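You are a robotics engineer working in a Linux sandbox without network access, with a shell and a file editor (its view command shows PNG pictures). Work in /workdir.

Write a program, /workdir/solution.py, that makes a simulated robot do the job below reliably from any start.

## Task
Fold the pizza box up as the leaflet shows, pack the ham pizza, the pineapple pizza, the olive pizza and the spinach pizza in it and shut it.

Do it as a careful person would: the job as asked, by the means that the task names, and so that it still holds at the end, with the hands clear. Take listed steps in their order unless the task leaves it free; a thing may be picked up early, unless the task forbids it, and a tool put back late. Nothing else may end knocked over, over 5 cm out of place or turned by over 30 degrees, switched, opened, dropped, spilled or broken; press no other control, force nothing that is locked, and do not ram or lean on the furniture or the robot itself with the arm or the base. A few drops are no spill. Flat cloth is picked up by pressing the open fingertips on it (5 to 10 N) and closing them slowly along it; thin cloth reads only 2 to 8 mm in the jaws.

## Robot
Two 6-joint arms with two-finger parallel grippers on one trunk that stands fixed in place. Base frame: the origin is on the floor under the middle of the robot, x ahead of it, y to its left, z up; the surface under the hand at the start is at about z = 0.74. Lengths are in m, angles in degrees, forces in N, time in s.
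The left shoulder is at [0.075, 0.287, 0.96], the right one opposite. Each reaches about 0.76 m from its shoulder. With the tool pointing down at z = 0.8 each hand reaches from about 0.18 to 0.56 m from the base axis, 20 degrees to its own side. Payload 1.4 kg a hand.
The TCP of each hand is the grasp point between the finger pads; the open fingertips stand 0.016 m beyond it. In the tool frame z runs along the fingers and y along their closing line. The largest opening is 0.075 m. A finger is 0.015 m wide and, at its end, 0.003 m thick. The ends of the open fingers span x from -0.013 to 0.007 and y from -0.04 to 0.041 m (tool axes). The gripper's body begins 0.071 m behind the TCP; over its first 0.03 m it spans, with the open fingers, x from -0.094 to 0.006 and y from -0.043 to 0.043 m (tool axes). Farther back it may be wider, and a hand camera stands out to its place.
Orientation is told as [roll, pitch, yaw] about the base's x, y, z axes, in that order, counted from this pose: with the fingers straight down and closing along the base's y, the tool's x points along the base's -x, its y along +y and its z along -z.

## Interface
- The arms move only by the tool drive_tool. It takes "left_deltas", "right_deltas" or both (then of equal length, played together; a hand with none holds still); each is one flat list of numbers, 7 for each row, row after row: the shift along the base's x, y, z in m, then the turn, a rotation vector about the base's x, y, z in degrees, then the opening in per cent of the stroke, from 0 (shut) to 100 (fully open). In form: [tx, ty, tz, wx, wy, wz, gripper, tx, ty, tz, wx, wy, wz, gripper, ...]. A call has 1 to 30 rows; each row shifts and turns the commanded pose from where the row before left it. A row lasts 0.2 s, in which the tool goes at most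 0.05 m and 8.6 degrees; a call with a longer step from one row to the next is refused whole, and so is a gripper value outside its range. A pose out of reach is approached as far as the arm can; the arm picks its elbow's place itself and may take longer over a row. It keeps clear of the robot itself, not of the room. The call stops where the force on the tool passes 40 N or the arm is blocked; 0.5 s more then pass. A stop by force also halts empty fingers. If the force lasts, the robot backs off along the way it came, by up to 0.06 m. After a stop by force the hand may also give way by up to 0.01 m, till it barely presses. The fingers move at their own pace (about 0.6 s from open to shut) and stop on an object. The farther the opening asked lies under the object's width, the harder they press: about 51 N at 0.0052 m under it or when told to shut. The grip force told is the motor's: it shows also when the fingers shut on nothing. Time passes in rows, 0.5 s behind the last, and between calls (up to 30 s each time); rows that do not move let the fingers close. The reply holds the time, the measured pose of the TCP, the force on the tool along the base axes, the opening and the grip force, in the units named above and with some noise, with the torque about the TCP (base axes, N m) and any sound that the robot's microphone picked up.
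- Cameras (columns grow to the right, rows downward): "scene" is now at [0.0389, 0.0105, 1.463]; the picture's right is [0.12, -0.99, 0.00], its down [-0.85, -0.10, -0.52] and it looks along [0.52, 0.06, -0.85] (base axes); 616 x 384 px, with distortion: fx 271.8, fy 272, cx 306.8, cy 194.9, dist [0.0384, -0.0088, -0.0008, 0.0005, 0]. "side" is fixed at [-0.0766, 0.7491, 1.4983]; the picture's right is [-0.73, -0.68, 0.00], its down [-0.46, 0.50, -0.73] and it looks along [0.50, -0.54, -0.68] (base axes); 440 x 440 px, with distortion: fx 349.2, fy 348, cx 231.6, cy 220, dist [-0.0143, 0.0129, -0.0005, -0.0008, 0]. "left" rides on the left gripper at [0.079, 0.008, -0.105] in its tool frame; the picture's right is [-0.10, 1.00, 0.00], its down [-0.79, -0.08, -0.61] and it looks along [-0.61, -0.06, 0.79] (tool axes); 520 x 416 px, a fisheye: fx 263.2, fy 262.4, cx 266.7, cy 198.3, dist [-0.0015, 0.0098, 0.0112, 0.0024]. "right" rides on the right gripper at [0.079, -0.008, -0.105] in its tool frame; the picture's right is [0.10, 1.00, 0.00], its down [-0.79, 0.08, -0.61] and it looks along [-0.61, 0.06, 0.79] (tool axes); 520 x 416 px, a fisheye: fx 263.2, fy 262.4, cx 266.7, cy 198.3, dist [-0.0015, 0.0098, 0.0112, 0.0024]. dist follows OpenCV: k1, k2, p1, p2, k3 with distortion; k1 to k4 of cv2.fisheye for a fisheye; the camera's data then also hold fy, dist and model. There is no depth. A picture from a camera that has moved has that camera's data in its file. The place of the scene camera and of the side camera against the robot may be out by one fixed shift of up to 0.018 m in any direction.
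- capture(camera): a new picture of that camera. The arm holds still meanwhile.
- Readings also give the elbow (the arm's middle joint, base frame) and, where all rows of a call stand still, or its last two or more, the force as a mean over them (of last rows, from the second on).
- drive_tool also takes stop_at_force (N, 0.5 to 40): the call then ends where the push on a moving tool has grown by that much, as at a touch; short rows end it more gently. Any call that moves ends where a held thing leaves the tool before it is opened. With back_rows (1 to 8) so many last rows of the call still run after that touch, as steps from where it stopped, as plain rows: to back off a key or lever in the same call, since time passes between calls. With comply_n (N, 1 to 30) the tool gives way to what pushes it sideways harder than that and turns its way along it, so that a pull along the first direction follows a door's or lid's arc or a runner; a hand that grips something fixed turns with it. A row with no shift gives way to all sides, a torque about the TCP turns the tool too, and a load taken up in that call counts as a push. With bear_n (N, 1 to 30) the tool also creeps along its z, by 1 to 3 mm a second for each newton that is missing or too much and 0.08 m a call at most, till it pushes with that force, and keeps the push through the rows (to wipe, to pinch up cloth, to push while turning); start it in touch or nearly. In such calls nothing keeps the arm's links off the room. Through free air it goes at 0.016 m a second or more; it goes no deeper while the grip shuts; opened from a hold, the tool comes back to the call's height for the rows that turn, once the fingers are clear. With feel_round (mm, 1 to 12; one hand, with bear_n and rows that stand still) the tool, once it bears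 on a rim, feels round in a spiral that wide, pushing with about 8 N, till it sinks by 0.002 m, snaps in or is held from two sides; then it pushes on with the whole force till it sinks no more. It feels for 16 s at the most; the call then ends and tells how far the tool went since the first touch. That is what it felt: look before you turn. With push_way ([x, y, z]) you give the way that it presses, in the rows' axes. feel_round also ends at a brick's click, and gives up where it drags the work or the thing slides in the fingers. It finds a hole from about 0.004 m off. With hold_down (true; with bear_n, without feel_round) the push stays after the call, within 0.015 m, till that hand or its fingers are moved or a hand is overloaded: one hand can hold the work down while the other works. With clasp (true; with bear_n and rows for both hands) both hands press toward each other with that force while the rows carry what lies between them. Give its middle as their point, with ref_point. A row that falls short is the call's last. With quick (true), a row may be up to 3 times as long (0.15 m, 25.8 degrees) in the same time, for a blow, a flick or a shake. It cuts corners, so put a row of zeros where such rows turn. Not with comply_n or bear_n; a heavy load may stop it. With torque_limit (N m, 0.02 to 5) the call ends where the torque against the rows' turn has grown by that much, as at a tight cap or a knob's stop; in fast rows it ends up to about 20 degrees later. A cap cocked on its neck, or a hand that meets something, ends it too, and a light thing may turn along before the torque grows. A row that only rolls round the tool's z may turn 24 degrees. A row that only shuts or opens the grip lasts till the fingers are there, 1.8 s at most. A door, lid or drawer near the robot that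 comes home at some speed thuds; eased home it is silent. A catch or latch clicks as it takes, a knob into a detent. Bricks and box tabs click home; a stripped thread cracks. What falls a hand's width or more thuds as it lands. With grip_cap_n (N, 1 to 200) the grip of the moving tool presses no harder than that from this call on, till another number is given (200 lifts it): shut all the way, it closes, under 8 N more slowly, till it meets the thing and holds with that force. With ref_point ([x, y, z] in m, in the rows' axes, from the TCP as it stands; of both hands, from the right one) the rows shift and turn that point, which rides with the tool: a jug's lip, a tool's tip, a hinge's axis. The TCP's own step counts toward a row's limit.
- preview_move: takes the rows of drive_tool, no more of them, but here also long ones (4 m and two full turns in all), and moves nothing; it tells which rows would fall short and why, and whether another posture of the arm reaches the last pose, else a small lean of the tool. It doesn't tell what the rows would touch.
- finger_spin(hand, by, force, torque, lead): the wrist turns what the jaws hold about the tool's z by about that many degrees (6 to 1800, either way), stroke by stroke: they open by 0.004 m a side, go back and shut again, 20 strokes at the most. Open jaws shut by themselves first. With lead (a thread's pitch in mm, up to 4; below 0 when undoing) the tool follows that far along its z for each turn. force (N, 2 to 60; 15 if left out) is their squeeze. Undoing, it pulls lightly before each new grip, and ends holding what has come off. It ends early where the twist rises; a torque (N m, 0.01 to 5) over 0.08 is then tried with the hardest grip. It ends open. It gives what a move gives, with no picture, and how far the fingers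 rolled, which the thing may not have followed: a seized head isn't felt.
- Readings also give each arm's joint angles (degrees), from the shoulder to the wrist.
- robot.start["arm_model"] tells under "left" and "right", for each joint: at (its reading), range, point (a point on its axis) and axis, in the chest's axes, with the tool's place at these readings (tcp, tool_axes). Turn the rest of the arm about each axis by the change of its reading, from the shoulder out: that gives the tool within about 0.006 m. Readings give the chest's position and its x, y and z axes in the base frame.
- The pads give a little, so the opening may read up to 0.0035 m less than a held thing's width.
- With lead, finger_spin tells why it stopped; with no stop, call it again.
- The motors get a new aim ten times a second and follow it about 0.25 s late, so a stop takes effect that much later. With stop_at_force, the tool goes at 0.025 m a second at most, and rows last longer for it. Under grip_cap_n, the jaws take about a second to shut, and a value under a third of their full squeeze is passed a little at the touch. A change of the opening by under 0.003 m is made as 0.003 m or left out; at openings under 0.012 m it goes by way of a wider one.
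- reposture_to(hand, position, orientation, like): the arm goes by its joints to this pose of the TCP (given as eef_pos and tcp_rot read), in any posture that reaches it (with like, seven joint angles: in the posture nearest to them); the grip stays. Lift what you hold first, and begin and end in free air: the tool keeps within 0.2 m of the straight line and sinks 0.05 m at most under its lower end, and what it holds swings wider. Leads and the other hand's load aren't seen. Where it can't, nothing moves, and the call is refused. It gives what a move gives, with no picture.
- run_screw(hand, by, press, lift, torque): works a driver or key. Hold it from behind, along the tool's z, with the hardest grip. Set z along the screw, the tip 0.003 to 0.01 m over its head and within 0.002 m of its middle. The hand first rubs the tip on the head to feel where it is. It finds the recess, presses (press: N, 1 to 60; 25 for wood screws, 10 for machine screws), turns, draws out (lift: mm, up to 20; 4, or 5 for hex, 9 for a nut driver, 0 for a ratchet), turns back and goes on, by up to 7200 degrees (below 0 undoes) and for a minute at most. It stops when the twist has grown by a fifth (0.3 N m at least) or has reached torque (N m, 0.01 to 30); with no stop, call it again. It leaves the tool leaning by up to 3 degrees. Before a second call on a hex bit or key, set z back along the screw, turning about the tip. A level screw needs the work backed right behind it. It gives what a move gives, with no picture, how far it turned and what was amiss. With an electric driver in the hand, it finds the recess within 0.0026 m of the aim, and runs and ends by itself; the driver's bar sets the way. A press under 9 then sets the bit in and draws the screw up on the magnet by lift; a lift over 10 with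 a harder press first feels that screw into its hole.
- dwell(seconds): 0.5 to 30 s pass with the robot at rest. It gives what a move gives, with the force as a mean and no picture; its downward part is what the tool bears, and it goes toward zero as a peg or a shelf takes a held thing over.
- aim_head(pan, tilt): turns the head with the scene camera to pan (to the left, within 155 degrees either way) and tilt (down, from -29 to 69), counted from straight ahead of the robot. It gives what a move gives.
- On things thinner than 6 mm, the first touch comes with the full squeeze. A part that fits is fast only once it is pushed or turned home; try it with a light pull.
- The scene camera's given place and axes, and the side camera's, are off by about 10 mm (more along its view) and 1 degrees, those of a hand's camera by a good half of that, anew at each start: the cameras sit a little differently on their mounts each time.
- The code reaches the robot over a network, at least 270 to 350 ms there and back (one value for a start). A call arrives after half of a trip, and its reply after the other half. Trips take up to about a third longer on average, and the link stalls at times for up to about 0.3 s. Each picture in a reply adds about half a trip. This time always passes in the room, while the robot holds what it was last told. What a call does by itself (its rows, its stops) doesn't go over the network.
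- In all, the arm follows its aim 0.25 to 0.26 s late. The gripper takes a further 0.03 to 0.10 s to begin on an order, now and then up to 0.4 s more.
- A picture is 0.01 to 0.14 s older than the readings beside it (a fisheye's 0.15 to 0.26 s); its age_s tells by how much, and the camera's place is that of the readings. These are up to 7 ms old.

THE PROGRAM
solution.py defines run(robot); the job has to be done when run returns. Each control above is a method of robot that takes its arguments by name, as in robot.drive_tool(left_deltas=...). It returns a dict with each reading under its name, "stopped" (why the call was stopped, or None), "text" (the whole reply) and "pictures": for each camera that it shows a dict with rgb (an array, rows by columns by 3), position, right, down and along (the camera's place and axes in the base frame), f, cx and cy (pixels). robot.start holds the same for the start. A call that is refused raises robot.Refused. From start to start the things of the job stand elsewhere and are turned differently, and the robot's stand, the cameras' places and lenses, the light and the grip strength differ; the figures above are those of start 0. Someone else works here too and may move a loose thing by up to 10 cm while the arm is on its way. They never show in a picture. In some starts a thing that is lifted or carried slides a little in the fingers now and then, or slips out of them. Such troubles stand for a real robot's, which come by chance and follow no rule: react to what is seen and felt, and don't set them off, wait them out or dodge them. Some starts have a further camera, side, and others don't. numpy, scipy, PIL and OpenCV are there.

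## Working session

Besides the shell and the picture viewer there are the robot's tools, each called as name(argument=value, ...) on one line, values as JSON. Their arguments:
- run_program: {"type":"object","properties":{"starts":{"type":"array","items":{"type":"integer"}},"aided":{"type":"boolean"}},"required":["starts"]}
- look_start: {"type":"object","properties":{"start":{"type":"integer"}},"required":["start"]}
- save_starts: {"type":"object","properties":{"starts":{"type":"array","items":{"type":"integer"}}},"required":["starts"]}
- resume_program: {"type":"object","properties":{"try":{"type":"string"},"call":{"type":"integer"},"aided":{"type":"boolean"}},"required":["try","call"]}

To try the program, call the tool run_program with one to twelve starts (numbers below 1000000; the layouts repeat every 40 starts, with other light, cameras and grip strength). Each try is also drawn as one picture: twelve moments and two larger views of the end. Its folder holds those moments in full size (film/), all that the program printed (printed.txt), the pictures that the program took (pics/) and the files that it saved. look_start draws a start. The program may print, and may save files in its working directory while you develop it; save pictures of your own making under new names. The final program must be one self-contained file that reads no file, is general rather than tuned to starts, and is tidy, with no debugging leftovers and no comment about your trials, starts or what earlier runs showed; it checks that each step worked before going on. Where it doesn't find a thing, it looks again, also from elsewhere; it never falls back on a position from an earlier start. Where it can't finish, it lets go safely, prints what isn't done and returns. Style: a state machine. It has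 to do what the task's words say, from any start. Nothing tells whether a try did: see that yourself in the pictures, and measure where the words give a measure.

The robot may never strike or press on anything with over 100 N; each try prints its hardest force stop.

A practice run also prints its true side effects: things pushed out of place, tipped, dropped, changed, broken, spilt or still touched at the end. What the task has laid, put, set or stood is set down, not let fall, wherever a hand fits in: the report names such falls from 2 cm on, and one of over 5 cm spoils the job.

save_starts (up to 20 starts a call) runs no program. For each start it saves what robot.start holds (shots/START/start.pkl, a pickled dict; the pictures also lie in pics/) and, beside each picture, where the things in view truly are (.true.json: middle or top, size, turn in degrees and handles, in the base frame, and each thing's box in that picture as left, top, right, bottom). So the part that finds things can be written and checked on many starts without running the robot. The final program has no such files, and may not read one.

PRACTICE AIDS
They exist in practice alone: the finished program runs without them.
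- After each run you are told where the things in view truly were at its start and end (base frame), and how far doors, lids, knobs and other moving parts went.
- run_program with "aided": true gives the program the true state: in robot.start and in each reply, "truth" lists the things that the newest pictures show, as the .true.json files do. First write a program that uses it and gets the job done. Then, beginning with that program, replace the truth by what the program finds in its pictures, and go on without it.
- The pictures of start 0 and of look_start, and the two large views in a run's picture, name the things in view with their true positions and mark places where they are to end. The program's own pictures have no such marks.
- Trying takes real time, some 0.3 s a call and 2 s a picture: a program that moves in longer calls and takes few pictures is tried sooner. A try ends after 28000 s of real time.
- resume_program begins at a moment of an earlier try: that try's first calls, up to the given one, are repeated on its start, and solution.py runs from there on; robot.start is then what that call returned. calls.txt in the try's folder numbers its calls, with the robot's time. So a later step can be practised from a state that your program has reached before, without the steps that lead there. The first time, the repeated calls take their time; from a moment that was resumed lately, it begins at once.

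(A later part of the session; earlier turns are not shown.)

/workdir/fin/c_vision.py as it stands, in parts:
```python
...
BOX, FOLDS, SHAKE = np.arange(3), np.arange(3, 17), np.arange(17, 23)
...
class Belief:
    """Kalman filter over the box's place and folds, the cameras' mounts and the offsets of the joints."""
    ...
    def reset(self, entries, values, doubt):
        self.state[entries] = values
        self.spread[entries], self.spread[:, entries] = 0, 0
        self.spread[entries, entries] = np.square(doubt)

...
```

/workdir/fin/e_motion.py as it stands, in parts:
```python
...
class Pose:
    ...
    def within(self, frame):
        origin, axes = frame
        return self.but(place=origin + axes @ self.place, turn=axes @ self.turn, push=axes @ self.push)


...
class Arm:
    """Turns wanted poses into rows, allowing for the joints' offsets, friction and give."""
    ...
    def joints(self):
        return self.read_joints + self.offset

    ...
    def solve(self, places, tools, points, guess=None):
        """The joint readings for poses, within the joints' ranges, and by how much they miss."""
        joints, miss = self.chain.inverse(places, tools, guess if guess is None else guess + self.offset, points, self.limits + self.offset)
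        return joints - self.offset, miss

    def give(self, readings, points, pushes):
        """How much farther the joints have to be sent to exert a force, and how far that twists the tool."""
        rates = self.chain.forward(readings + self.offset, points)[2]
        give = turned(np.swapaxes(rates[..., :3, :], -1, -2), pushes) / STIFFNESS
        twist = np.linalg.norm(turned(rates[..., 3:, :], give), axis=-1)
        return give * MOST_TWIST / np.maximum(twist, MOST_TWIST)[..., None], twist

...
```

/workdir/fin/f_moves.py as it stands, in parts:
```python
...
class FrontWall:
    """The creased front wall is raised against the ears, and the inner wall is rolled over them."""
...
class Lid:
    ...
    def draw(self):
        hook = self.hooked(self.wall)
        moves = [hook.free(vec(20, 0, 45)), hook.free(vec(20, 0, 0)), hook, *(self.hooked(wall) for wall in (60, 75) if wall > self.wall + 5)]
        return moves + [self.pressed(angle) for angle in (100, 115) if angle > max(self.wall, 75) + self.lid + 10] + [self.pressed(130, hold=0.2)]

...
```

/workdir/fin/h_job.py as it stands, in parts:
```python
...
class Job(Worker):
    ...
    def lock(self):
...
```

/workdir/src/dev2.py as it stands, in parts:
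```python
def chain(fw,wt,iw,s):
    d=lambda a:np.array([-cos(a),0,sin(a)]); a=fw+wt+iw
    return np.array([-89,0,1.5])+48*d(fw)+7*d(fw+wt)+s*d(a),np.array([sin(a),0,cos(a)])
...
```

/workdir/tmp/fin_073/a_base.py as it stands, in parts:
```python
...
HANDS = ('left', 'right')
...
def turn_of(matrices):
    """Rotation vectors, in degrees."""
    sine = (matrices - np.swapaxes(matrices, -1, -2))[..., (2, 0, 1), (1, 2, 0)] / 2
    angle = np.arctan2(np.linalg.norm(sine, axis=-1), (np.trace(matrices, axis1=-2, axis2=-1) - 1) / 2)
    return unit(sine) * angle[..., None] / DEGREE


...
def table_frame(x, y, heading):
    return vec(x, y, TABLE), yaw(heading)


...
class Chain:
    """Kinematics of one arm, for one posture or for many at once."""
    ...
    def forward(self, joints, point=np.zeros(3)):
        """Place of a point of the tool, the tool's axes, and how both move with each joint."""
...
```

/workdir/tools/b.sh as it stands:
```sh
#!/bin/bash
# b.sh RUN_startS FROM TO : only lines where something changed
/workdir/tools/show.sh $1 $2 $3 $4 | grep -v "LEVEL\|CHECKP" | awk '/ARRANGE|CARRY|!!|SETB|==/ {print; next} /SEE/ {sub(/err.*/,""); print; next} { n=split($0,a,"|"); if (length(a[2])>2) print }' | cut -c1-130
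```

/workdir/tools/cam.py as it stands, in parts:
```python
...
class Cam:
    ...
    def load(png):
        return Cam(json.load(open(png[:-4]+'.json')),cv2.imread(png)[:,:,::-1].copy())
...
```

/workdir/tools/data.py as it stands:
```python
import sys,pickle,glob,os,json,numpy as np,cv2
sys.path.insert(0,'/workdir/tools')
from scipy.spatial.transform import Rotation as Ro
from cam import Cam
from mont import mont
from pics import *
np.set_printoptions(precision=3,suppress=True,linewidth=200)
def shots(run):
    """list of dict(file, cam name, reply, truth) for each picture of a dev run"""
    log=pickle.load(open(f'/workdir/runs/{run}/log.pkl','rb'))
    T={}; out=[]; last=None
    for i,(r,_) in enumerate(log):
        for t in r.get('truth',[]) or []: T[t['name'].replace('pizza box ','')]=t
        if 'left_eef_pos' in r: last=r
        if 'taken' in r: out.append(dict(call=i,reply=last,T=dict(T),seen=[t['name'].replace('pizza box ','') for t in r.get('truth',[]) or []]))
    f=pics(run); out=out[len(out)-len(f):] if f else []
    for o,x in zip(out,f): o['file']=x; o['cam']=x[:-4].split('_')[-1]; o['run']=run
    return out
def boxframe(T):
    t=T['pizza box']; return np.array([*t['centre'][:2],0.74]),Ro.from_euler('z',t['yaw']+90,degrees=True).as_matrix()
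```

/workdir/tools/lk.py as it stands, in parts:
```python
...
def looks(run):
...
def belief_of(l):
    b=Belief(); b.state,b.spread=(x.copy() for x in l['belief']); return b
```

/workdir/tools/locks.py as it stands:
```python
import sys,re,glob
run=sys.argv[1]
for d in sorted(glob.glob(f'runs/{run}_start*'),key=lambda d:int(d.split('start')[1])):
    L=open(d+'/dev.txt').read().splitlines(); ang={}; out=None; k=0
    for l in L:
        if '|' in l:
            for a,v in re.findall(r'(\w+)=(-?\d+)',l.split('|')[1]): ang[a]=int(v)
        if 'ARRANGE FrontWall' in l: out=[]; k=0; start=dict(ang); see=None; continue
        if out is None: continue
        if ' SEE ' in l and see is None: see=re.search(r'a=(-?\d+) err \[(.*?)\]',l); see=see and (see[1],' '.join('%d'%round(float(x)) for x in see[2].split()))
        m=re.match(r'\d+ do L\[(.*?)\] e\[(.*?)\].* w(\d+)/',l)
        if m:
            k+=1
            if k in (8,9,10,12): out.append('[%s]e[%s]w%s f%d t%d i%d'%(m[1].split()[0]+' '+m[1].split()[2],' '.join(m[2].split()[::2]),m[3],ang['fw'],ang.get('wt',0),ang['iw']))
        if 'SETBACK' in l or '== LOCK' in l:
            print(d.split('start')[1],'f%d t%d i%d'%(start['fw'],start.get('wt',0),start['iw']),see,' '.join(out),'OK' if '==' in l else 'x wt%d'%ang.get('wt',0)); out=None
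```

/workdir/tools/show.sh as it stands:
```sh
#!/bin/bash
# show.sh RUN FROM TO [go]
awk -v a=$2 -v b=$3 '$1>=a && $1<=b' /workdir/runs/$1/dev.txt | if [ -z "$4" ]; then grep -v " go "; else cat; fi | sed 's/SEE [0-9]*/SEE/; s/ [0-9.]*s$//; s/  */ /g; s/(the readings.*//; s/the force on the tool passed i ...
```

```bash
cd /workdir; cat > tools/t30.py <<'EOF'
from vis import *
import re
rows=[]
for d in sorted(glob.glob('runs/07[24]_start*')):
    st=pickle.load(open(d+'/looks.pkl','rb'))[0]; ch={h:Chain(st['arm_model'][h],np.array(st['chest position'])) for h in HANDS}
    J=pickle.load(open(d+'/joints.pkl','rb'))
    for j in J:
        if np.linalg.norm(j['push'])>12:
            a,A,_=ch[j['h']].forward(j['sent']); b,B,_=ch[j['h']].forward(j['read'])
            rows.append((np.linalg.norm(a-b),np.linalg.norm(turn_of(A@B.T)),np.abs(j['sent']-j['read']).max(),d[5:],j['n'],np.linalg.norm(j['push']),(j['sent']-j['read']).round(0),b.round()))
for k in range(3):
    rows.sort(key=lambda r:-r[k])
    for r in rows[:6]: print(k,*[round(x,1) if isinstance(x,float) else x for x in r])
EOF
python3 tools/t30.py
```

```text
0 153.8 20.5 12.2 072_start13 441 16.0 [ 1. 12. -1.  8.  8. -1.] [484. 147. 756.]
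0 128.3 23.0 15.5 072_start18 757 23.3 [-2.  7.  5.  7. 16. -5.] [356. -15. 763.]
0 127.8 23.1 15.6 072_start18 773 23.3 [-2.  7.  5.  7. 16. -5.] [364.  -3. 761.]
0 125.9 20.9 9.3 072_start30 966 23.3 [-2.  6.  5.  9.  6. -4.] [475.  69. 769.]
0 125.4 23.0 15.4 072_start18 789 23.3 [-2.  7.  5.  7. 15. -5.] [373.  13. 760.]
0 124.4 21.1 8.3 072_start18 732 23.3 [-2.  8.  5.  7.  8. -2.] [344. -33. 760.]
1 116.0 24.7 26.3 072_start7 431 23.3 [ -1.   4.  -0. -26.   3.  -4.] [288. 195. 775.]
1 118.3 24.0 22.0 072_start13 306 23.3 [ -1.   5.  -5. -22.   0.  -6.] [287. 186. 760.]
1 107.1 23.7 24.6 072_start7 532 23.3 [ -1.   4.   0. -25.   5.  -5.] [311. 210. 778.]
1 104.2 23.4 24.0 072_start7 587 23.3 [ -1.   3.   0. -24.   5.  -4.] [302. 205. 778.]
1 110.4 23.2 25.0 072_start7 443 23.3 [ -1.   4.   0. -25.   4.  -5.] [300. 189. 775.]
1 113.0 23.1 22.1 072_start13 318 23.3 [ -1.   5.  -4. -22.   1.  -6.] [298. 183. 760.]
2 116.0 24.7 26.3 072_start7 431 23.3 [ -1.   4.  -0. -26.   3.  -4.] [288. 195. 775.]
2 110.4 23.2 25.0 072_start7 443 23.3 [ -1.   4.   0. -25.   4.  -5.] [300. 189. 775.]
2 107.1 23.7 24.6 072_start7 532 23.3 [ -1.   4.   0. -25.   5.  -5.] [311. 210. 778.]
2 106.5 22.5 24.0 072_start7 490 23.3 [ -1.   4.   0. -24.   5.  -5.] [328. 205. 777.]
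2 104.2 23.4 24.0 072_start7 587 23.3 [ -1.   3.   0. -24.   5.  -4.] [302. 205. 778.]
2 103.8 22.4 23.8 072_start7 558 23.3 [ -1.   4.   0. -24.   5.  -5.] [312. 205. 778.]
```

```bash
cd /workdir; cat > tools/t31.py <<'EOF'
from vis import *
import re
rows=[]
for d in sorted(glob.glob('runs/07[24]_start*')):
    st=pickle.load(open(d+'/looks.pkl','rb'))[0]; ch={h:Chain(st['arm_model'][h],np.array(st['chest position'])) for h in HANDS}
    J=pickle.load(open(d+'/joints.pkl','rb'))
    for j in J:
        if np.linalg.norm(j['push'])>12:
            a,A,_=ch[j['h']].forward(j['sent']); b,B,_=ch[j['h']].forward(j['read'])
            rows.append((abs(j['sent']-j['read'])[1],abs(j['sent']-j['read'])[2],np.linalg.norm(a-b),d[5:],j['n'],np.linalg.norm(j['push']),(j['sent']-j['read']).round(0),b.round()))
for k in range(2):
    rows.sort(key=lambda r:-r[k])
    for r in rows[:7]: print(k,*[round(x,1) if isinstance(x,float) else x for x in r])
for d in sorted(glob.glob('runs/074_start*')):
    st=pickle.load(open(d+'/looks.pkl','rb'))[0]; b=Belief(); arm=Arm('left',st,b); box=None; last=None
    for l in open(d+'/dev.txt'):
        m=re.search(r'\| (-?\d+) (-?\d+) (-?\d+)',l)
        if m: box=tuple(map(int,m.groups()))
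        if ('CLICK' in l or 'blocked' in l or re.search(r'do L\[-[6-9]\d -[5-8]\d 5\d',l)) and box!=last:
            last=box; p=FrontWall().lock()[-1].within(table_frame(*box)); q=arm.solve(p.place,p.tool,p.point)[0]; g,t=arm.give(q,p.point,p.push)
            print(d[14:],box,g.round(1),'gap %d'%np.linalg.norm(arm.chain.forward(q+g)[0]-arm.chain.forward(q)[0]),q.round(),l[:8],'BLOCKED' if 'blocked' in l else '')
EOF
python3 tools/t31.py
```

```text
0 17.1 17.6 100.3 074_start28 506 16.0 [  1.  17. -18.  11.   8.  -1.] [425. 119. 755.]
0 12.2 0.9 153.8 072_start13 441 16.0 [ 1. 12. -1.  8.  8. -1.] [484. 147. 756.]
0 12.1 7.7 103.1 074_start23 571 16.0 [ 0. 12. -8.  9.  9. -2.] [444. 116. 758.]
0 11.5 4.9 98.3 072_start30 820 16.0 [ 2. 11. -5.  2. 11. -0.] [459.  38. 754.]
0 11.3 6.3 102.5 074_start23 569 16.0 [ 0. 11. -6.  8.  9. -2.] [443. 116. 757.]
0 11.1 5.5 95.1 074_start25 534 16.0 [ 1. 11. -5.  4.  9. -1.] [474.  60. 754.]
0 10.9 5.4 101.7 074_start23 554 16.0 [ 0. 11. -5.  7.  9. -1.] [442. 114. 757.]
1 17.1 17.6 100.3 074_start28 506 16.0 [  1.  17. -18.  11.   8.  -1.] [425. 119. 755.]
1 5.1 7.8 108.6 074_start31 522 16.0 [ 0.  5.  8. -0.  9. -1.] [456. 101. 757.]
1 12.1 7.7 103.1 074_start23 571 16.0 [ 0. 12. -8.  9.  9. -2.] [444. 116. 758.]
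1 2.3 7.0 52.4 072_start9 767 20.9 [-1.  2.  7. -6. -0. -1.] [472.  34. 757.]
1 11.3 6.3 102.5 074_start23 569 16.0 [ 0. 11. -6.  8.  9. -2.] [443. 116. 757.]
1 5.8 6.2 100.8 072_start0 507 16.0 [ 1.  6.  6. -1.  8. -1.] [440.  91. 756.]
1 4.4 6.0 90.0 072_start21 646 16.0 [ 0.  4.  6.  0.  7. -1.] [459.  98. 764.]
15 (469, 131, 3) [ 0.   8.5  4.  -2.8  0.7  0. ] gap 72 [ 36.  50.  92.  52. 108. -49.] 632 !!   
16 (480, 121, 4) [ 0.   8.9  4.2 -2.9  0.7 -0. ] gap 77 [ 36.  53.  86.  56. 107. -48.] 624 do L 
19 (469, 134, 7) [ 0.   8.7  4.1 -3.   0.6  0. ] gap 73 [ 35.  52.  90.  55. 107. -45.] 628 do L 
23 (445, 149, 9) [ 0.   8.1  3.8 -3.1  0.6 -0. ] gap 65 [ 36.  48.  98.  51. 106. -43.] 580 do L 
24 (455, 81, 6) [ 0.   9.1  4.3 -3.3  0.6  0. ] gap 79 [ 42.  56.  81.  61. 105. -39.] 595 !!   
25 (479, 98, 7) [ 0.   9.3  4.4 -3.2  0.6  0. ] gap 82 [ 39.  57.  78.  62. 106. -42.] 555 !! s BLOCKED
25 (470, 84, 10) [ 0.   9.5  4.4 -3.4  0.5  0. ] gap 84 [ 41.  59.  74.  65. 104. -37.] 592 do L 
27 (446, 43, 10) [ 0.   9.8  4.6 -3.6  0.5 -0. ] gap 87 [ 47.  62.  68.  69. 102. -31.] 579 !! s BLOCKED
27 (463, 23, 11) [ 0.  10.4  4.9 -3.7  0.4 -0. ] gap 96 [ 47.  70.  52.  78. 102. -30.] 627 !! s BLOCKED
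27 (443, 49, 10) [ 0.   9.6  4.5 -3.6  0.5 -0. ] gap 84 [ 46.  61.  71.  68. 102. -31.] 675 !! s BLOCKED
27 (321, 39, 12) [ 0.   8.3  3.8 -4.1  0.2 -0. ] gap 63 [ 61.  50.  94.  58.  97. -16.] 985 !! s BLOCKED
28 (429, 171, 9) [ 0.   7.5  3.5 -3.1  0.6 -0. ] gap 58 [ 34.  43. 106.  47. 106. -44.] 603 !! s BLOCKED
31 (462, 134, 8) [ 0.   8.6  4.  -3.1  0.6  0. ] gap 71 [ 36.  51.  91.  55. 106. -44.] 542 !!   
6 (452, 121, 9) [ 0.   8.6  4.  -3.2  0.6 -0. ] gap 71 [ 38.  52.  90.  56. 105. -40.] 592 do L 
6 (451, 119, 10) [ 0.   8.7  4.1 -3.3  0.6 -0. ] gap 72 [ 39.  52.  89.  57. 105. -39.] 593 do L 
```

```bash
cd /workdir; tools/show.sh 074_start28 486 522 go | grep -v CHECKP | cut -c1-150; python3 - <<'EOF'
import pickle,numpy as np
np.set_printoptions(precision=1,suppress=True,linewidth=200)
for j in pickle.load(open('runs/074_start28/joints.pkl','rb')):
    if 503<=j['n']<=507: print(j['n'],j['h'],j['wanted'],j['sent'],j['read'],j['trim'])
st=pickle.load(open('runs/074_start28/looks.pkl','rb'))[0]; print(st['arm_model']['right']['range'])
EOF
```

```text
486 CARRY [440. 160. 10.] [35. 94. 28.]
487 go L[48 53 112] e[0 1 -1] F[9 -3 2] w75/0 | 
489 SEE left sh 0.88 err [15.6 -6.5 -0.3] 
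490 go L[46 88 81] e[-3 3 -2] F[-4 2 -1] w40/0 | 
491 do L[47 87 23] e[-3 3 -5] F[0 0 -2] w40/0 | 
492 do L[47 86 29] e[-1 -1 1] F[-7 2 2] w2/25 | 440 168 12 ls=88
493 do L[46 84 29] e[1 1 1] F[-7 2 2] w2/25 | 431 168 12 
494 do L[54 81 96] e[9 -2 3] F[2 -1 2] w26/0 | ls=85
495 go L[45 55 113] e[0 2 0] F[9 -5 1] w75/0 | 
497 SEE left sh 0.88 err [14.4 -8. -1. ] 
497 ARRANGE FrontWall 0 room 0
498 go L[-13 5 93] e[1 3 -2] F[-7 3 0] w75/0 | 
501 go L[-92 7 92] e[2 4 -3] F[-2 -1 -3] w75/0 | 
503 SEE left front wall sh 0.90 0.88 a=28 err [ 14.9 -10. -1.1] fw-3 wt+6 iw-4
504 go R[3 -82 89] e[-3 -1 5] F[3 1 -2] w0/45 | 
505 do R[-2 -51 10] e[-9 -6 -2] F[1 1 -2] w0/46 | 
506 do R[-8 -52 -3] e[-15 -12 -6] F[2 3 -18] w0/45 | 
507 go L[-158 58 42] e[-1 7 -6] F[-2 -1 -3] w75/0 | 
508 do L[-125 39 7] e[1 1 -4] F[3 -1 -3] w75/0 | 
509 do L[-108 35 11] e[1 -2 0] F[3 -2 -3] w75/0 | 
510 do L[-101 35 20] e[2 -2 0] F[3 0 5] w75/1 | fw=42
511 do L[-97 35 24] e[-1 -2 -2] F[4 0 6] w75/0 | fw=48
512 do L[-94 38 22] e[-3 1 -6] F[6 1 -3] w75/0 | fw=50
513 do L[-90 40 23] e[-2 6 -6] F[9 -2 -1] w75/0 | 433 170 11 fw=57
514 do L[-87 40 24] e[-1 8 -6] F[10 -1 -1] w75/0 | 437 172 9 rs=82 fw=62
515 do L[-87 40 23] e[-4 7 -6] F[11 -2 -4] w75/1 | 
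516 do L[-91 39 18] e[-6 7 -11] F[1 1 0] w50/10 | 440 173 8 fw=49 wt=3 iw=90
517 do L[-91 38 18] e[-8 6 -11] F[-1 0 12] w49/26 | wt=-1 iw=96
518 do L[-92 39 17] e[-10 5 -11] F[-3 0 6] w49/29 | 438 172 9 fw=53 wt=2
519 do L[-93 39 17] e[-10 5 -10] F[3 -2 0] w48/28 | fw=56 wt=5 iw=99
520 do L[-95 38 17] e[-13 5 -8] F[4 -2 0] w48/28 | rfe=86 fw=59 wt=7 iw=102
521 do L[-95 38 19] e[-12 5 -3] F[4 -2 -3] w48/28 | rfe=94 fw=65
522 do L[-99 38 18] e[-17 5 0] F[4 -3 -6] w48/27 | ls=89 rs=89 rfe=91 iw=111
522 SETBACK
504 right [36.6 82.5  5.9 78.4 66.2 28.4] [36.7 83.4  5.2 77.6 65.5 29. ] [36.7 73.2 23.5 69.  66.2 28.3] [0. 0. 0. 0. 0. 0.]
505 right [40.  91.4  4.1 69.6 67.  32.1] [40.1 92.3  3.3 68.9 67.7 32.7] [39.8 82.2 23.2 59.9 66.9 32. ] [0. 0. 0. 0. 0. 0.]
506 right [40.5 94.4  1.5 70.3 67.2 32.6] [ 40.7 101.9   3.2  72.7  76.2  31.4] [40.2 84.7 20.7 61.4 67.7 32.4] [ 0.2  1.5 -1.5  1.5  0.1  0. ]
507 left [ 47.9  -7.7 167.4 -12.8 115.2 -45.1] [ 48.1  -6.6 168.1 -13.4 115.9 -44.5] [ 48.4  -5.3 167.9 -14.2 117.2 -44.3] [0. 0. 0. 0. 0. 0.]
[[-148.0, 173.0], [-88.0, 118.0], [0.0, 0.0], [2.0, 175.0], [-88.0, 88.0], [2.0, 178.0], [-118.0, 118.0]]
```

```bash
cd /workdir
tools/show.sh 074_start23 935 966 go | grep -v CHECKP | cut -c1-140; echo; tools/show.sh 074_start31 910 932 | grep -v CHECKP | cut -c1-140
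```

```text
935 SEE right sh 0.89 err [ 1.8 -3.4 -1.9] rfe-6 wt+9
935 == PACK 2089s [355 150 11] 
936 go R[-227 -577 242] e[2 0 2] F[-5 2 -3] w75/0 | 
937 CARRY [320. 140. 10.] [35. 94. 28.]
938 go L[37 58 108] e[-1 -1 -5] F[-1 0 -3] w75/0 | 
940 SEE left sh 0.90 err [ 3.3 -4.1 -1.4] rfe-6 wt+9
941 go L[37 85 77] e[-3 -4 -6] F[0 1 -3] w40/0 | 
942 do L[36 84 23] e[-3 -4 -5] F[0 2 -3] w40/0 | 
943 do L[36 87 28] e[-1 1 0] F[-1 0 4] w2/27 | 355 153 10 
944 do L[37 87 28] e[-2 3 0] F[-5 1 3] w2/27 | 316 149 11 
945 do L[49 81 98] e[11 -3 5] F[1 -1 3] w26/0 | bw=35
946 go L[36 50 109] e[-1 -4 -4] F[4 -5 0] w75/0 | 
948 SEE left sh 0.95 err [ 3.5 -4.7 -1.2] rfe-6 wt+9
948 ARRANGE Lid 1 room 15
949 go L[270 -17 177] e[-1 -6 -1] F[9 -1 2] w75/0 | 
951 SEE left back wall sh 0.89 0.92 a=33 err [ 4.8 -5.2 -1.2] rfe-6 lbe+4 wt+10
952 go L[286 -18 149] e[-7 -5 2] F[8 -1 -1] w75/0 | 
953 do L[301 -18 98] e[-6 -5 -4] F[9 -2 2] w75/0 | 304 147 11 bw=32 lid=-2
954 do L[37 -7 140] e[-1 0 -4] F[-6 1 -2] w75/0 | 297 146 11 bw=91 lid=32
956 SEE left lid FAIL err [24.8 -2.2 -1.2] rfe-6 lbe+4 wt+10 lid-32 flap-3
959 do L[24 -19 113] e[74 -43 61] F[6 -4 -26] w75/1 | 344 123 10 wt=87 lid=44 lw=76 rw=83 flap=91
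960 do L[46 -21 145] e[14 -11 2] F[0 0 2] w75/0 | 258 143 10 iw=92 bw=86 lid=33 flap=87
961 go L[27 -13 183] e[33 -11 -7] F[-9 -3 4] w75/2 | 215 110 44 bw=75 lw=73 flap=136
964 go L[53 -11 150] e[4 -41 10] F[0 7 -7] w75/1 | 191 136 53 bw=64 lid=48 lw=117
966 SEE left lid FAIL err [130.8 7.8 -43.2] rfe-6 lbe+4 wt+11 bw+24 lid-47 lw-38 flap-52
966 SEE left lid FAIL err [130.8 7.8 -43.2] rfe-6 lbe+4 wt+11 bw-22 lid-47 lw-38 flap-52
966 SETBACK

910 SEE right sh 0.88 err [ 6.6 -2.1 -1.7] lfe+12 rfe-5 fw+9 wt+11 iw-6
910 == PACK 2123s [316 108 13] 
912 ARRANGE Lid 1 room 20
916 SEE left back wall sh 0.89 0.97 a=36 err [ 8.2 -4.5 -1.4] lfe+10 rfe-5 fw+8 wt+12 rw-5
918 do L[285 -11 113] e[-6 2 2] F[5 -1 1] w75/0 | 
919 do L[20 -4 143] e[-1 3 0] F[-5 2 -2] w75/0 | lid=39
921 SEE left lid FAIL err [ 8.2 -4.5 -1.4] lfe+10 rfe-5 fw+8 wt+12 bw+53 lid-39 rw-5
924 do L[-2 -6 53] e[9 -3 0] F[-1 -2 -10] w75/0 | 304 103 15 lid=92 lw=88 rw=88 flap=87
925 do L[0 -12 148] e[10 -8 6] F[0 0 3] w75/0 | 
931 SEE left lid sh 0.83 0.81 a=88 err [ 7.7 -6.8 -0.5] lfe+11 rfe-5 wt+15 iw-4 bw+53 lid-4 lw-4 rw-9 flap-14
932 == SHUT 2200s [303 103 15] lbe=90 bw=87 lid=92 lw=88 rw=88 flap=87
```

```bash
cd /workdir; cat tools/t24.py; cat tools/lk.py; ls runs/074_start23/pics | tail -8
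```

```text
from lk import *
ims=[]
for a in sys.argv[1:]:
    r,n=a.split(':'); l=[l for l in looks(r) if l['n']==int(n)][0]; pics=[pic_of(p) for p in l['pics']]; tr=l['truth']; print(tr)
    b=belief_of(l); b.reset(FOLDS,tr[3:],.01); b.state[:3]=tr[:3]; b.loosen(BOX,(4,4,1.3)); row=[]
    for p in pics:
        keep={}; orig=Belief.reset
        def hook(e,v,d):
            if e is SHAKE: keep['s']=b.state.copy()
            orig(b,e,v,d)
        b.reset=hook; s,f,g=b.fit(p); print(round(s),b.state[:3]-tr[:3],keep['s'][SHAKE],f[7:10].round(1),g[7:10].round(1)); row.append(draw(b,p,keep['s'],4)[:880,280:1080])
    ims.append(np.hstack(row))
cv2.imwrite('tmp/m.png',np.vstack(ims))
import sys; sys.path.insert(0,'/workdir/tools')
from vis import *
np.set_printoptions(precision=1,suppress=True,linewidth=200)
def looks(run):
    st,L=pickle.load(open(f'/workdir/runs/{run}/looks.pkl','rb'))
    ch={h:Chain(st['arm_model'][h],np.array(st['chest position'])) for h in HANDS}
    files=[f for f in sorted(glob.glob(f'/workdir/runs/{run}/pics/*.png'),key=lambda f:int(os.path.basename(f).split('_')[0])) if not os.path.basename(f).startswith('000')]
    caps=[int(l.split()[0]) for l in open(f'/workdir/runs/{run}/calls.txt') if 'capture' in l]
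    F=dict(zip(caps[::-1],files[::-1]))
    for l in L:
        l['run']=run
        for p in l['pics']: p['file']=F.get(p['n']); p['ch']=ch
    return L
def pic_of(l):
    f=l['file']; d=json.load(open(f[:-4]+'.json')); d['rgb']=cv2.imread(f)[:,:,::-1].copy(); h=l['cam']
    arm=types.SimpleNamespace(chain=l['ch'][h],read_joints=l['joints']) if h in HANDS else None
    return Picture(h,d,arm)
def belief_of(l):
    b=Belief(); b.state,b.spread=(x.copy() for x in l['belief']); return b
981_right.json
981_right.png
985_right.json
985_right.png
989_right.json
989_right.png
996_right.json
996_right.png
```

```bash
cd /workdir; cat > tools/t32.py <<'EOF'
from lk import *
ims=[]
for a in sys.argv[1:]:
    r,n=a.split(':'); l=[l for l in looks(r) if l['n']==int(n)][0]; tr=l['truth']; row=[]
    for p in map(pic_of,l['pics']):
        b=belief_of(l); b.reset(FOLDS,tr[3:],.01); row.append(draw(b,p,b.state,1.2))
    ims+=row
while len(ims)%2: ims.append(ims[0]*0)
cv2.imwrite('tmp/m.png',np.vstack([np.hstack(ims[k:k+2]) for k in range(0,len(ims),2)]))
EOF
python3 tools/t32.py 074_start23:956 074_start31:921 074_start31:931
```

```text
(no output)
```

View /workdir/tmp/m.png

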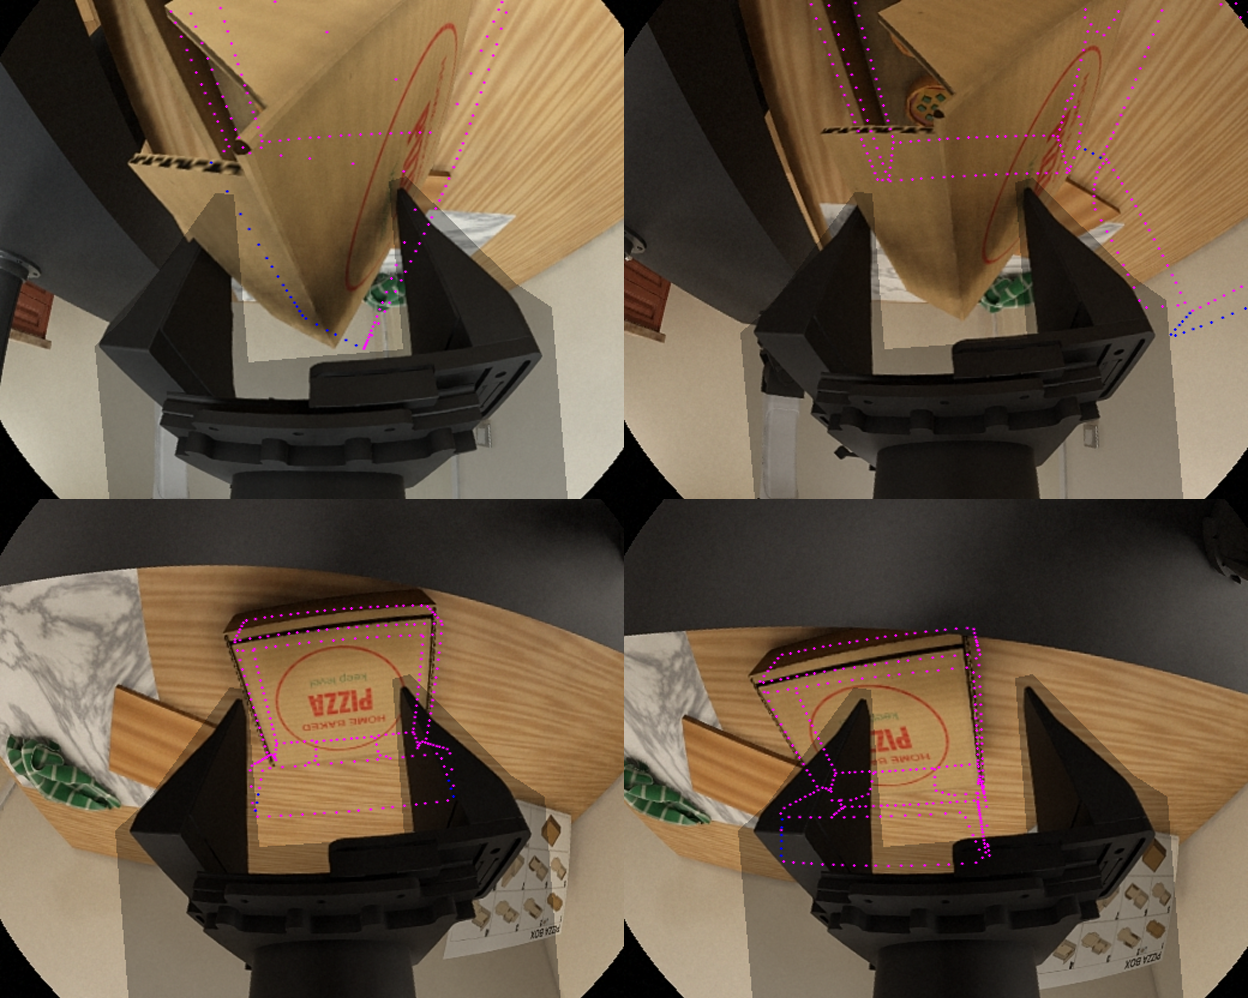

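```bash
cd /workdir && wc -l fin/* && cat fin/e_motion.py
```

```text
  127 fin/a_base.py
  103 fin/b_box.py
  288 fin/c_vision.py
   95 fin/d_scene.py
  205 fin/e_motion.py
  309 fin/f_moves.py
  183 fin/g_worker.py
  395 fin/h_job.py
 1705 total


# ---------------------------------------------------------------- poses and the room for them

FULL_GRIP, PIZZA_GRIP = 200, 4.5
MOST_TWIST = 20.0  # a tool that stays much farther off its commanded turn counts as blocked
TIP, PADS, PALM_EDGE = (-1, 16), (-1, 12), (-90, -71)
IN_ROOM, ON_TABLE = (np.zeros(3), np.eye(3)), table_frame(0, 0, 0)

# Slices through the hand and its camera: z, least and greatest x, half width, share of the opening added to it.
SLICES = [(16, -6, 5, 3, 0.5), (-2, -20, 6, 8, 0.5), (-20, -36, 6, 16, 0.5), (-38, -50, 6, 22, 0.5), (-55, -66, 6, 27, 0.5),
          (-72, -94, 6, 27, 0.5), (-72, -94, 6, 43, 0), (-101, -94, 6, 45, 0), (-135, -76, -12, 30, 0),
          (-175, -76, -12, 30, 0), (-215, -76, -12, 30, 0), (-96, 68, 104, 20, 0), (-125, 60, 104, 20, 0)]
HAND = np.array([(x, side * half, z) for z, *ends, half, _ in SLICES for x in ends for side in (-1, 1)], float)
JAWS = np.array([(0, side * share, 0) for *_, share in SLICES for _ in range(2) for side in (-1, 1)])


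@dataclass
class Pose:
    """Where a spot of the hand is to be, how the tool is turned from straight down, and what it does there."""
    place: np.ndarray
    turn: np.ndarray = field(default_factory=lambda: np.eye(3))
    gap: float = 0.0
    finger: float = 0.0  # the spot lies on the finger at -1 or 1, or between them
    push: np.ndarray = field(default_factory=lambda: np.zeros(3))
    spot: tuple = TIP
    speed: float = 150.0
    grip: float = None  # the opening that the jaws are told, where the gap is what they should meet
    cap: float = FULL_GRIP
    hold: float = 0.0  # seconds

    @property
    def tool(self):
        return self.turn @ DOWN

    @property
    def point(self):
        return vec(self.spot[0], self.finger * self.gap / 2, self.spot[1])

    @property
    def opening(self):
        return self.gap if self.grip is None else self.grip

    def but(self, **changes):
        return replace(self, **changes)

    def moved(self, shift, **changes):
        return self.but(place=self.place + shift, **changes)

    def free(self, shift, **changes):
        """The same pose, shifted, with nothing pressed or held."""
        return self.moved(shift, **{'push': np.zeros(3), 'speed': 150.0, 'grip': None, 'cap': FULL_GRIP, 'hold': 0.0, **changes})

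    def within(self, frame):
        origin, axes = frame
        return self.but(place=origin + axes @ self.place, turn=axes @ self.turn, push=axes @ self.push)


def block(frame, low, high):
    """A solid, as the normals and offsets of its faces."""
    origin, axes = frame
    normals = np.r_[axes.T, -axes.T]
    return normals, np.r_[high, np.negative(low)] + normals @ origin


def disc(foot):
    """A pizza as a solid."""
    normals = np.array([(cos(bearing), sin(bearing), 0) for bearing in range(0, 360, 30)] + [UP])
    return normals, normals @ foot + np.where(normals[:, 2], PIZZA_TOP, PIZZA_RADIUS)


def clearance(points, solids):
    """How far the nearest of some points is from the nearest solid."""
    return np.min([(points @ normals.T - offsets).max(-1).min(-1) for normals, offsets in solids], 0)


STAND = block(ON_TABLE, (-999, -999, -999), (160, 999, 108))


class Arm:
    """Turns wanted poses into rows, allowing for the joints' offsets, friction and give."""

    def __init__(self, name, start, belief):
        self.name, self.belief, self.side = name, belief, 1 if name == 'left' else -1
        self.chain = Chain(start['arm_model'][name], np.array(start['chest position']))
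        self.limits = self.chain.limits + [[1], [-1]]
        self.read(start)
        self.sent = self.measured
        self.relax()

    def read(self, reply):
        tool = Rotation.from_euler('xyz', reply[self.name + '_tcp_rot'], degrees=True).as_matrix() @ DOWN
        self.measured = 1000 * np.array(reply[self.name + '_eef_pos']), tool
        self.read_joints = self.chain.inverse(*self.measured, np.array(reply[self.name + '_joint angles'])[JOINTS])[0]
        self.width, self.moment = 1000 * reply[self.name + '_width'], 1000 * np.array(reply[self.name + '_moment'])

    def relax(self):
        """Take the pose that the arm is in as the wanted one."""
        self.wanted, self.lead, self.trim = self.read_joints, np.zeros(6), np.zeros(6)
        place, tool, _ = self.chain.forward(self.joints, Pose(UP).point)
        self.want, self.last_aim = Pose(place, tool @ DOWN, self.width), (*self.sent, self.width)

    @property
    def offset(self):
        return self.belief.state[OFFSET[self.name]]

    @property
    def joints(self):
        return self.read_joints + self.offset

    def place(self, **changes):
        """Where the wanted pose's spot is."""
        return self.chain.forward(self.joints, self.want.but(gap=self.width, **changes).point)[0]

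    def solve(self, places, tools, points, guess=None):
        """The joint readings for poses, within the joints' ranges, and by how much they miss."""
        joints, miss = self.chain.inverse(places, tools, guess if guess is None else guess + self.offset, points, self.limits + self.offset)
        return joints - self.offset, miss

    def give(self, readings, points, pushes):
        """How much farther the joints have to be sent to exert a force, and how far that twists the tool."""
        rates = self.chain.forward(readings + self.offset, points)[2]
        give = turned(np.swapaxes(rates[..., :3, :], -1, -2), pushes) / STIFFNESS
        twist = np.linalg.norm(turned(rates[..., 3:, :], give), axis=-1)
        return give * MOST_TWIST / np.maximum(twist, MOST_TWIST)[..., None], twist

    def room(self, readings, gaps, solids, give=0):
        """The least of the hand's distances from the solids and the stand, and of the joints' from their stops."""
        hand = HAND + np.asarray(gaps)[..., None, None] * JAWS
        (place, tool, _), (aim, aim_tool, _) = self.chain.forward(readings + self.offset), self.chain.forward(readings + give)
        stops = np.min([bound for joints in (readings, readings + give) for bound in (joints - self.limits[0], self.limits[1] - joints)], (0, -1))
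        return np.min([clearance(place[..., None, :] + hand @ np.swapaxes(tool, -1, -2), solids),
                       clearance(aim[..., None, :] + hand @ np.swapaxes(aim_tool, -1, -2), [STAND]),
                       3 * stops, 140 - np.linalg.norm(aim - self.chain.forward(readings)[0], axis=-1)], 0)

    def room_for(self, poses, frames, solids):
        """The room that the tightest of some poses leaves, in each of many frames."""
        origins, axes = (part[:, None] for part in frames)
        places, tools, points, pushes, gaps = (np.array([getattr(pose, name) for pose in poses]) for name in ('place', 'tool', 'point', 'push', 'gap'))
        readings, miss = self.solve(origins + turned(axes, places), axes @ tools, points)
        give, twist = self.give(readings, points, turned(axes, pushes))
        return (np.minimum(self.room(readings, gaps, solids, give), 12 + 2 * (MOST_TWIST - twist)) - miss).min(1)

    def aim(self, readings, gap, give=0):
        readings = readings + self.trim
        self.lead, self.wanted = np.clip(self.lead + (readings - self.wanted) / 0.15, -1, 1), readings
        self.last_aim = *self.chain.forward(np.clip(readings + SAG + FRICTION * self.lead + give, *self.limits))[:2], gap
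        return self.last_aim

    def toward(self, goal):
        """Aims, one for each row, that take the wanted pose straight to a goal; a grip comes first, in a row that waits for it."""
        old, self.want = self.want, goal
        aims = [] if goal.grip in (None, old.grip) else [(*self.last_aim[:2], goal.grip)]
        if old.cap < FULL_GRIP <= goal.cap:
            old = old.but(gap=self.width)
        twist = turn_of(goal.turn @ old.turn.T)
        count = 1 + int(max(np.linalg.norm(goal.place - old.place) / (0.2 * goal.speed), np.linalg.norm(twist) / (4 if goal.push.any() else 7),
                            np.linalg.norm(goal.push - old.push) / 5, abs(goal.gap - old.gap) / 20))
        for share in np.arange(1, count + 1) / count:
            place, point, push, gap = ((1 - share) * getattr(old, name) + share * getattr(goal, name) for name in ('place', 'point', 'push', 'gap'))
            readings = self.solve(place, rotation(share * twist) @ old.tool, point, self.wanted)[0]
            aims.append(self.aim(readings, goal.but(gap=gap).opening, self.give(readings, point, push)[0]))
        return aims + aims[-1:] * round(goal.hold / 0.2)

    def route(self, goal, solids):
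        """Aims that take the hand over or round the solids to a goal, by the joints."""
        home, best = vec(300, 170 * self.side), None
        heights, pulls = np.array([(height, pull) for height in (0, 110, 150, 200, 250) for pull in (0, 0.6)]).T
        stations = [np.tile(self.wanted, (len(heights), 1))]
        for pose, share in ((self.want, 0), (self.want, 1), (goal, 1), (goal, 0)):
            places = np.c_[pose.place[:2] + share * pulls[:, None] * (home - pose.place[:2]), np.maximum(pose.place[2], TABLE + heights)]
            stations.append(self.solve(places, np.tile(pose.tool, (len(places), 1, 1)), pose.point)[0])
        stations.append(np.tile(self.solve(goal.place, goal.tool, goal.point)[0], (len(heights), 1)))
        for way in np.swapaxes(stations, 0, 1):
            places, _, _ = self.chain.forward(way)
            times = np.maximum(np.linalg.norm(np.diff(places, axis=0), axis=1) / (0.28 * goal.speed), np.abs(np.diff(way, axis=0)).max(1) / 7)
            path = np.concatenate([np.linspace(a, b, int(time + 1.9))[1:] for a, b, time in zip(way, way[1:], times)] + [way[-1:]])
            cost = len(path) + np.sum(np.maximum(30 - self.room(path, np.full(len(path), goal.gap), solids), 0) ** 2) / 40
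            if best is None or cost < best[0]:
                best = cost, path
        self.want, self.trim = goal, np.zeros(6)
        aims = [self.aim(readings, goal.opening) for readings in best[1]]
        return aims + aims[-1:] * round(goal.hold / 0.2)

    def correct(self, limit=1.5):
        """Send the joints on by what they lag behind, up to some degrees in all."""
        wanted = self.solve(self.want.place, self.want.tool, self.want.point, self.wanted)[0]
        self.trim = np.clip(self.trim + wanted - self.read_joints, -limit, limit)

    def realign(self):
        """In free air the arm follows its commands, so a wide gap means that count of them has been lost."""
        expected = self.chain.forward(self.read_joints + SAG + FRICTION * self.lead)[:2]
        if np.linalg.norm(expected[0] - self.sent[0]) > 14:
            self.sent = expected

    def rows(self, aims):
        """Rows for drive_tool, and the aim that each of them serves."""
        rows, owners = [], []
        for k, (place, tool, gap) in enumerate(aims):
            shift, twist = place - self.sent[0], turn_of(tool @ self.sent[1].T)
            count = 1 + int(max(np.linalg.norm(shift) / 49, np.linalg.norm(twist) / 8.5))
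            rows += [[*shift / count / 1000, *twist / count, np.clip(100 * gap / OPEN, 0, 100)]] * count
            owners += [k] * count
            self.sent = place, tool
        return np.array(rows), owners
```

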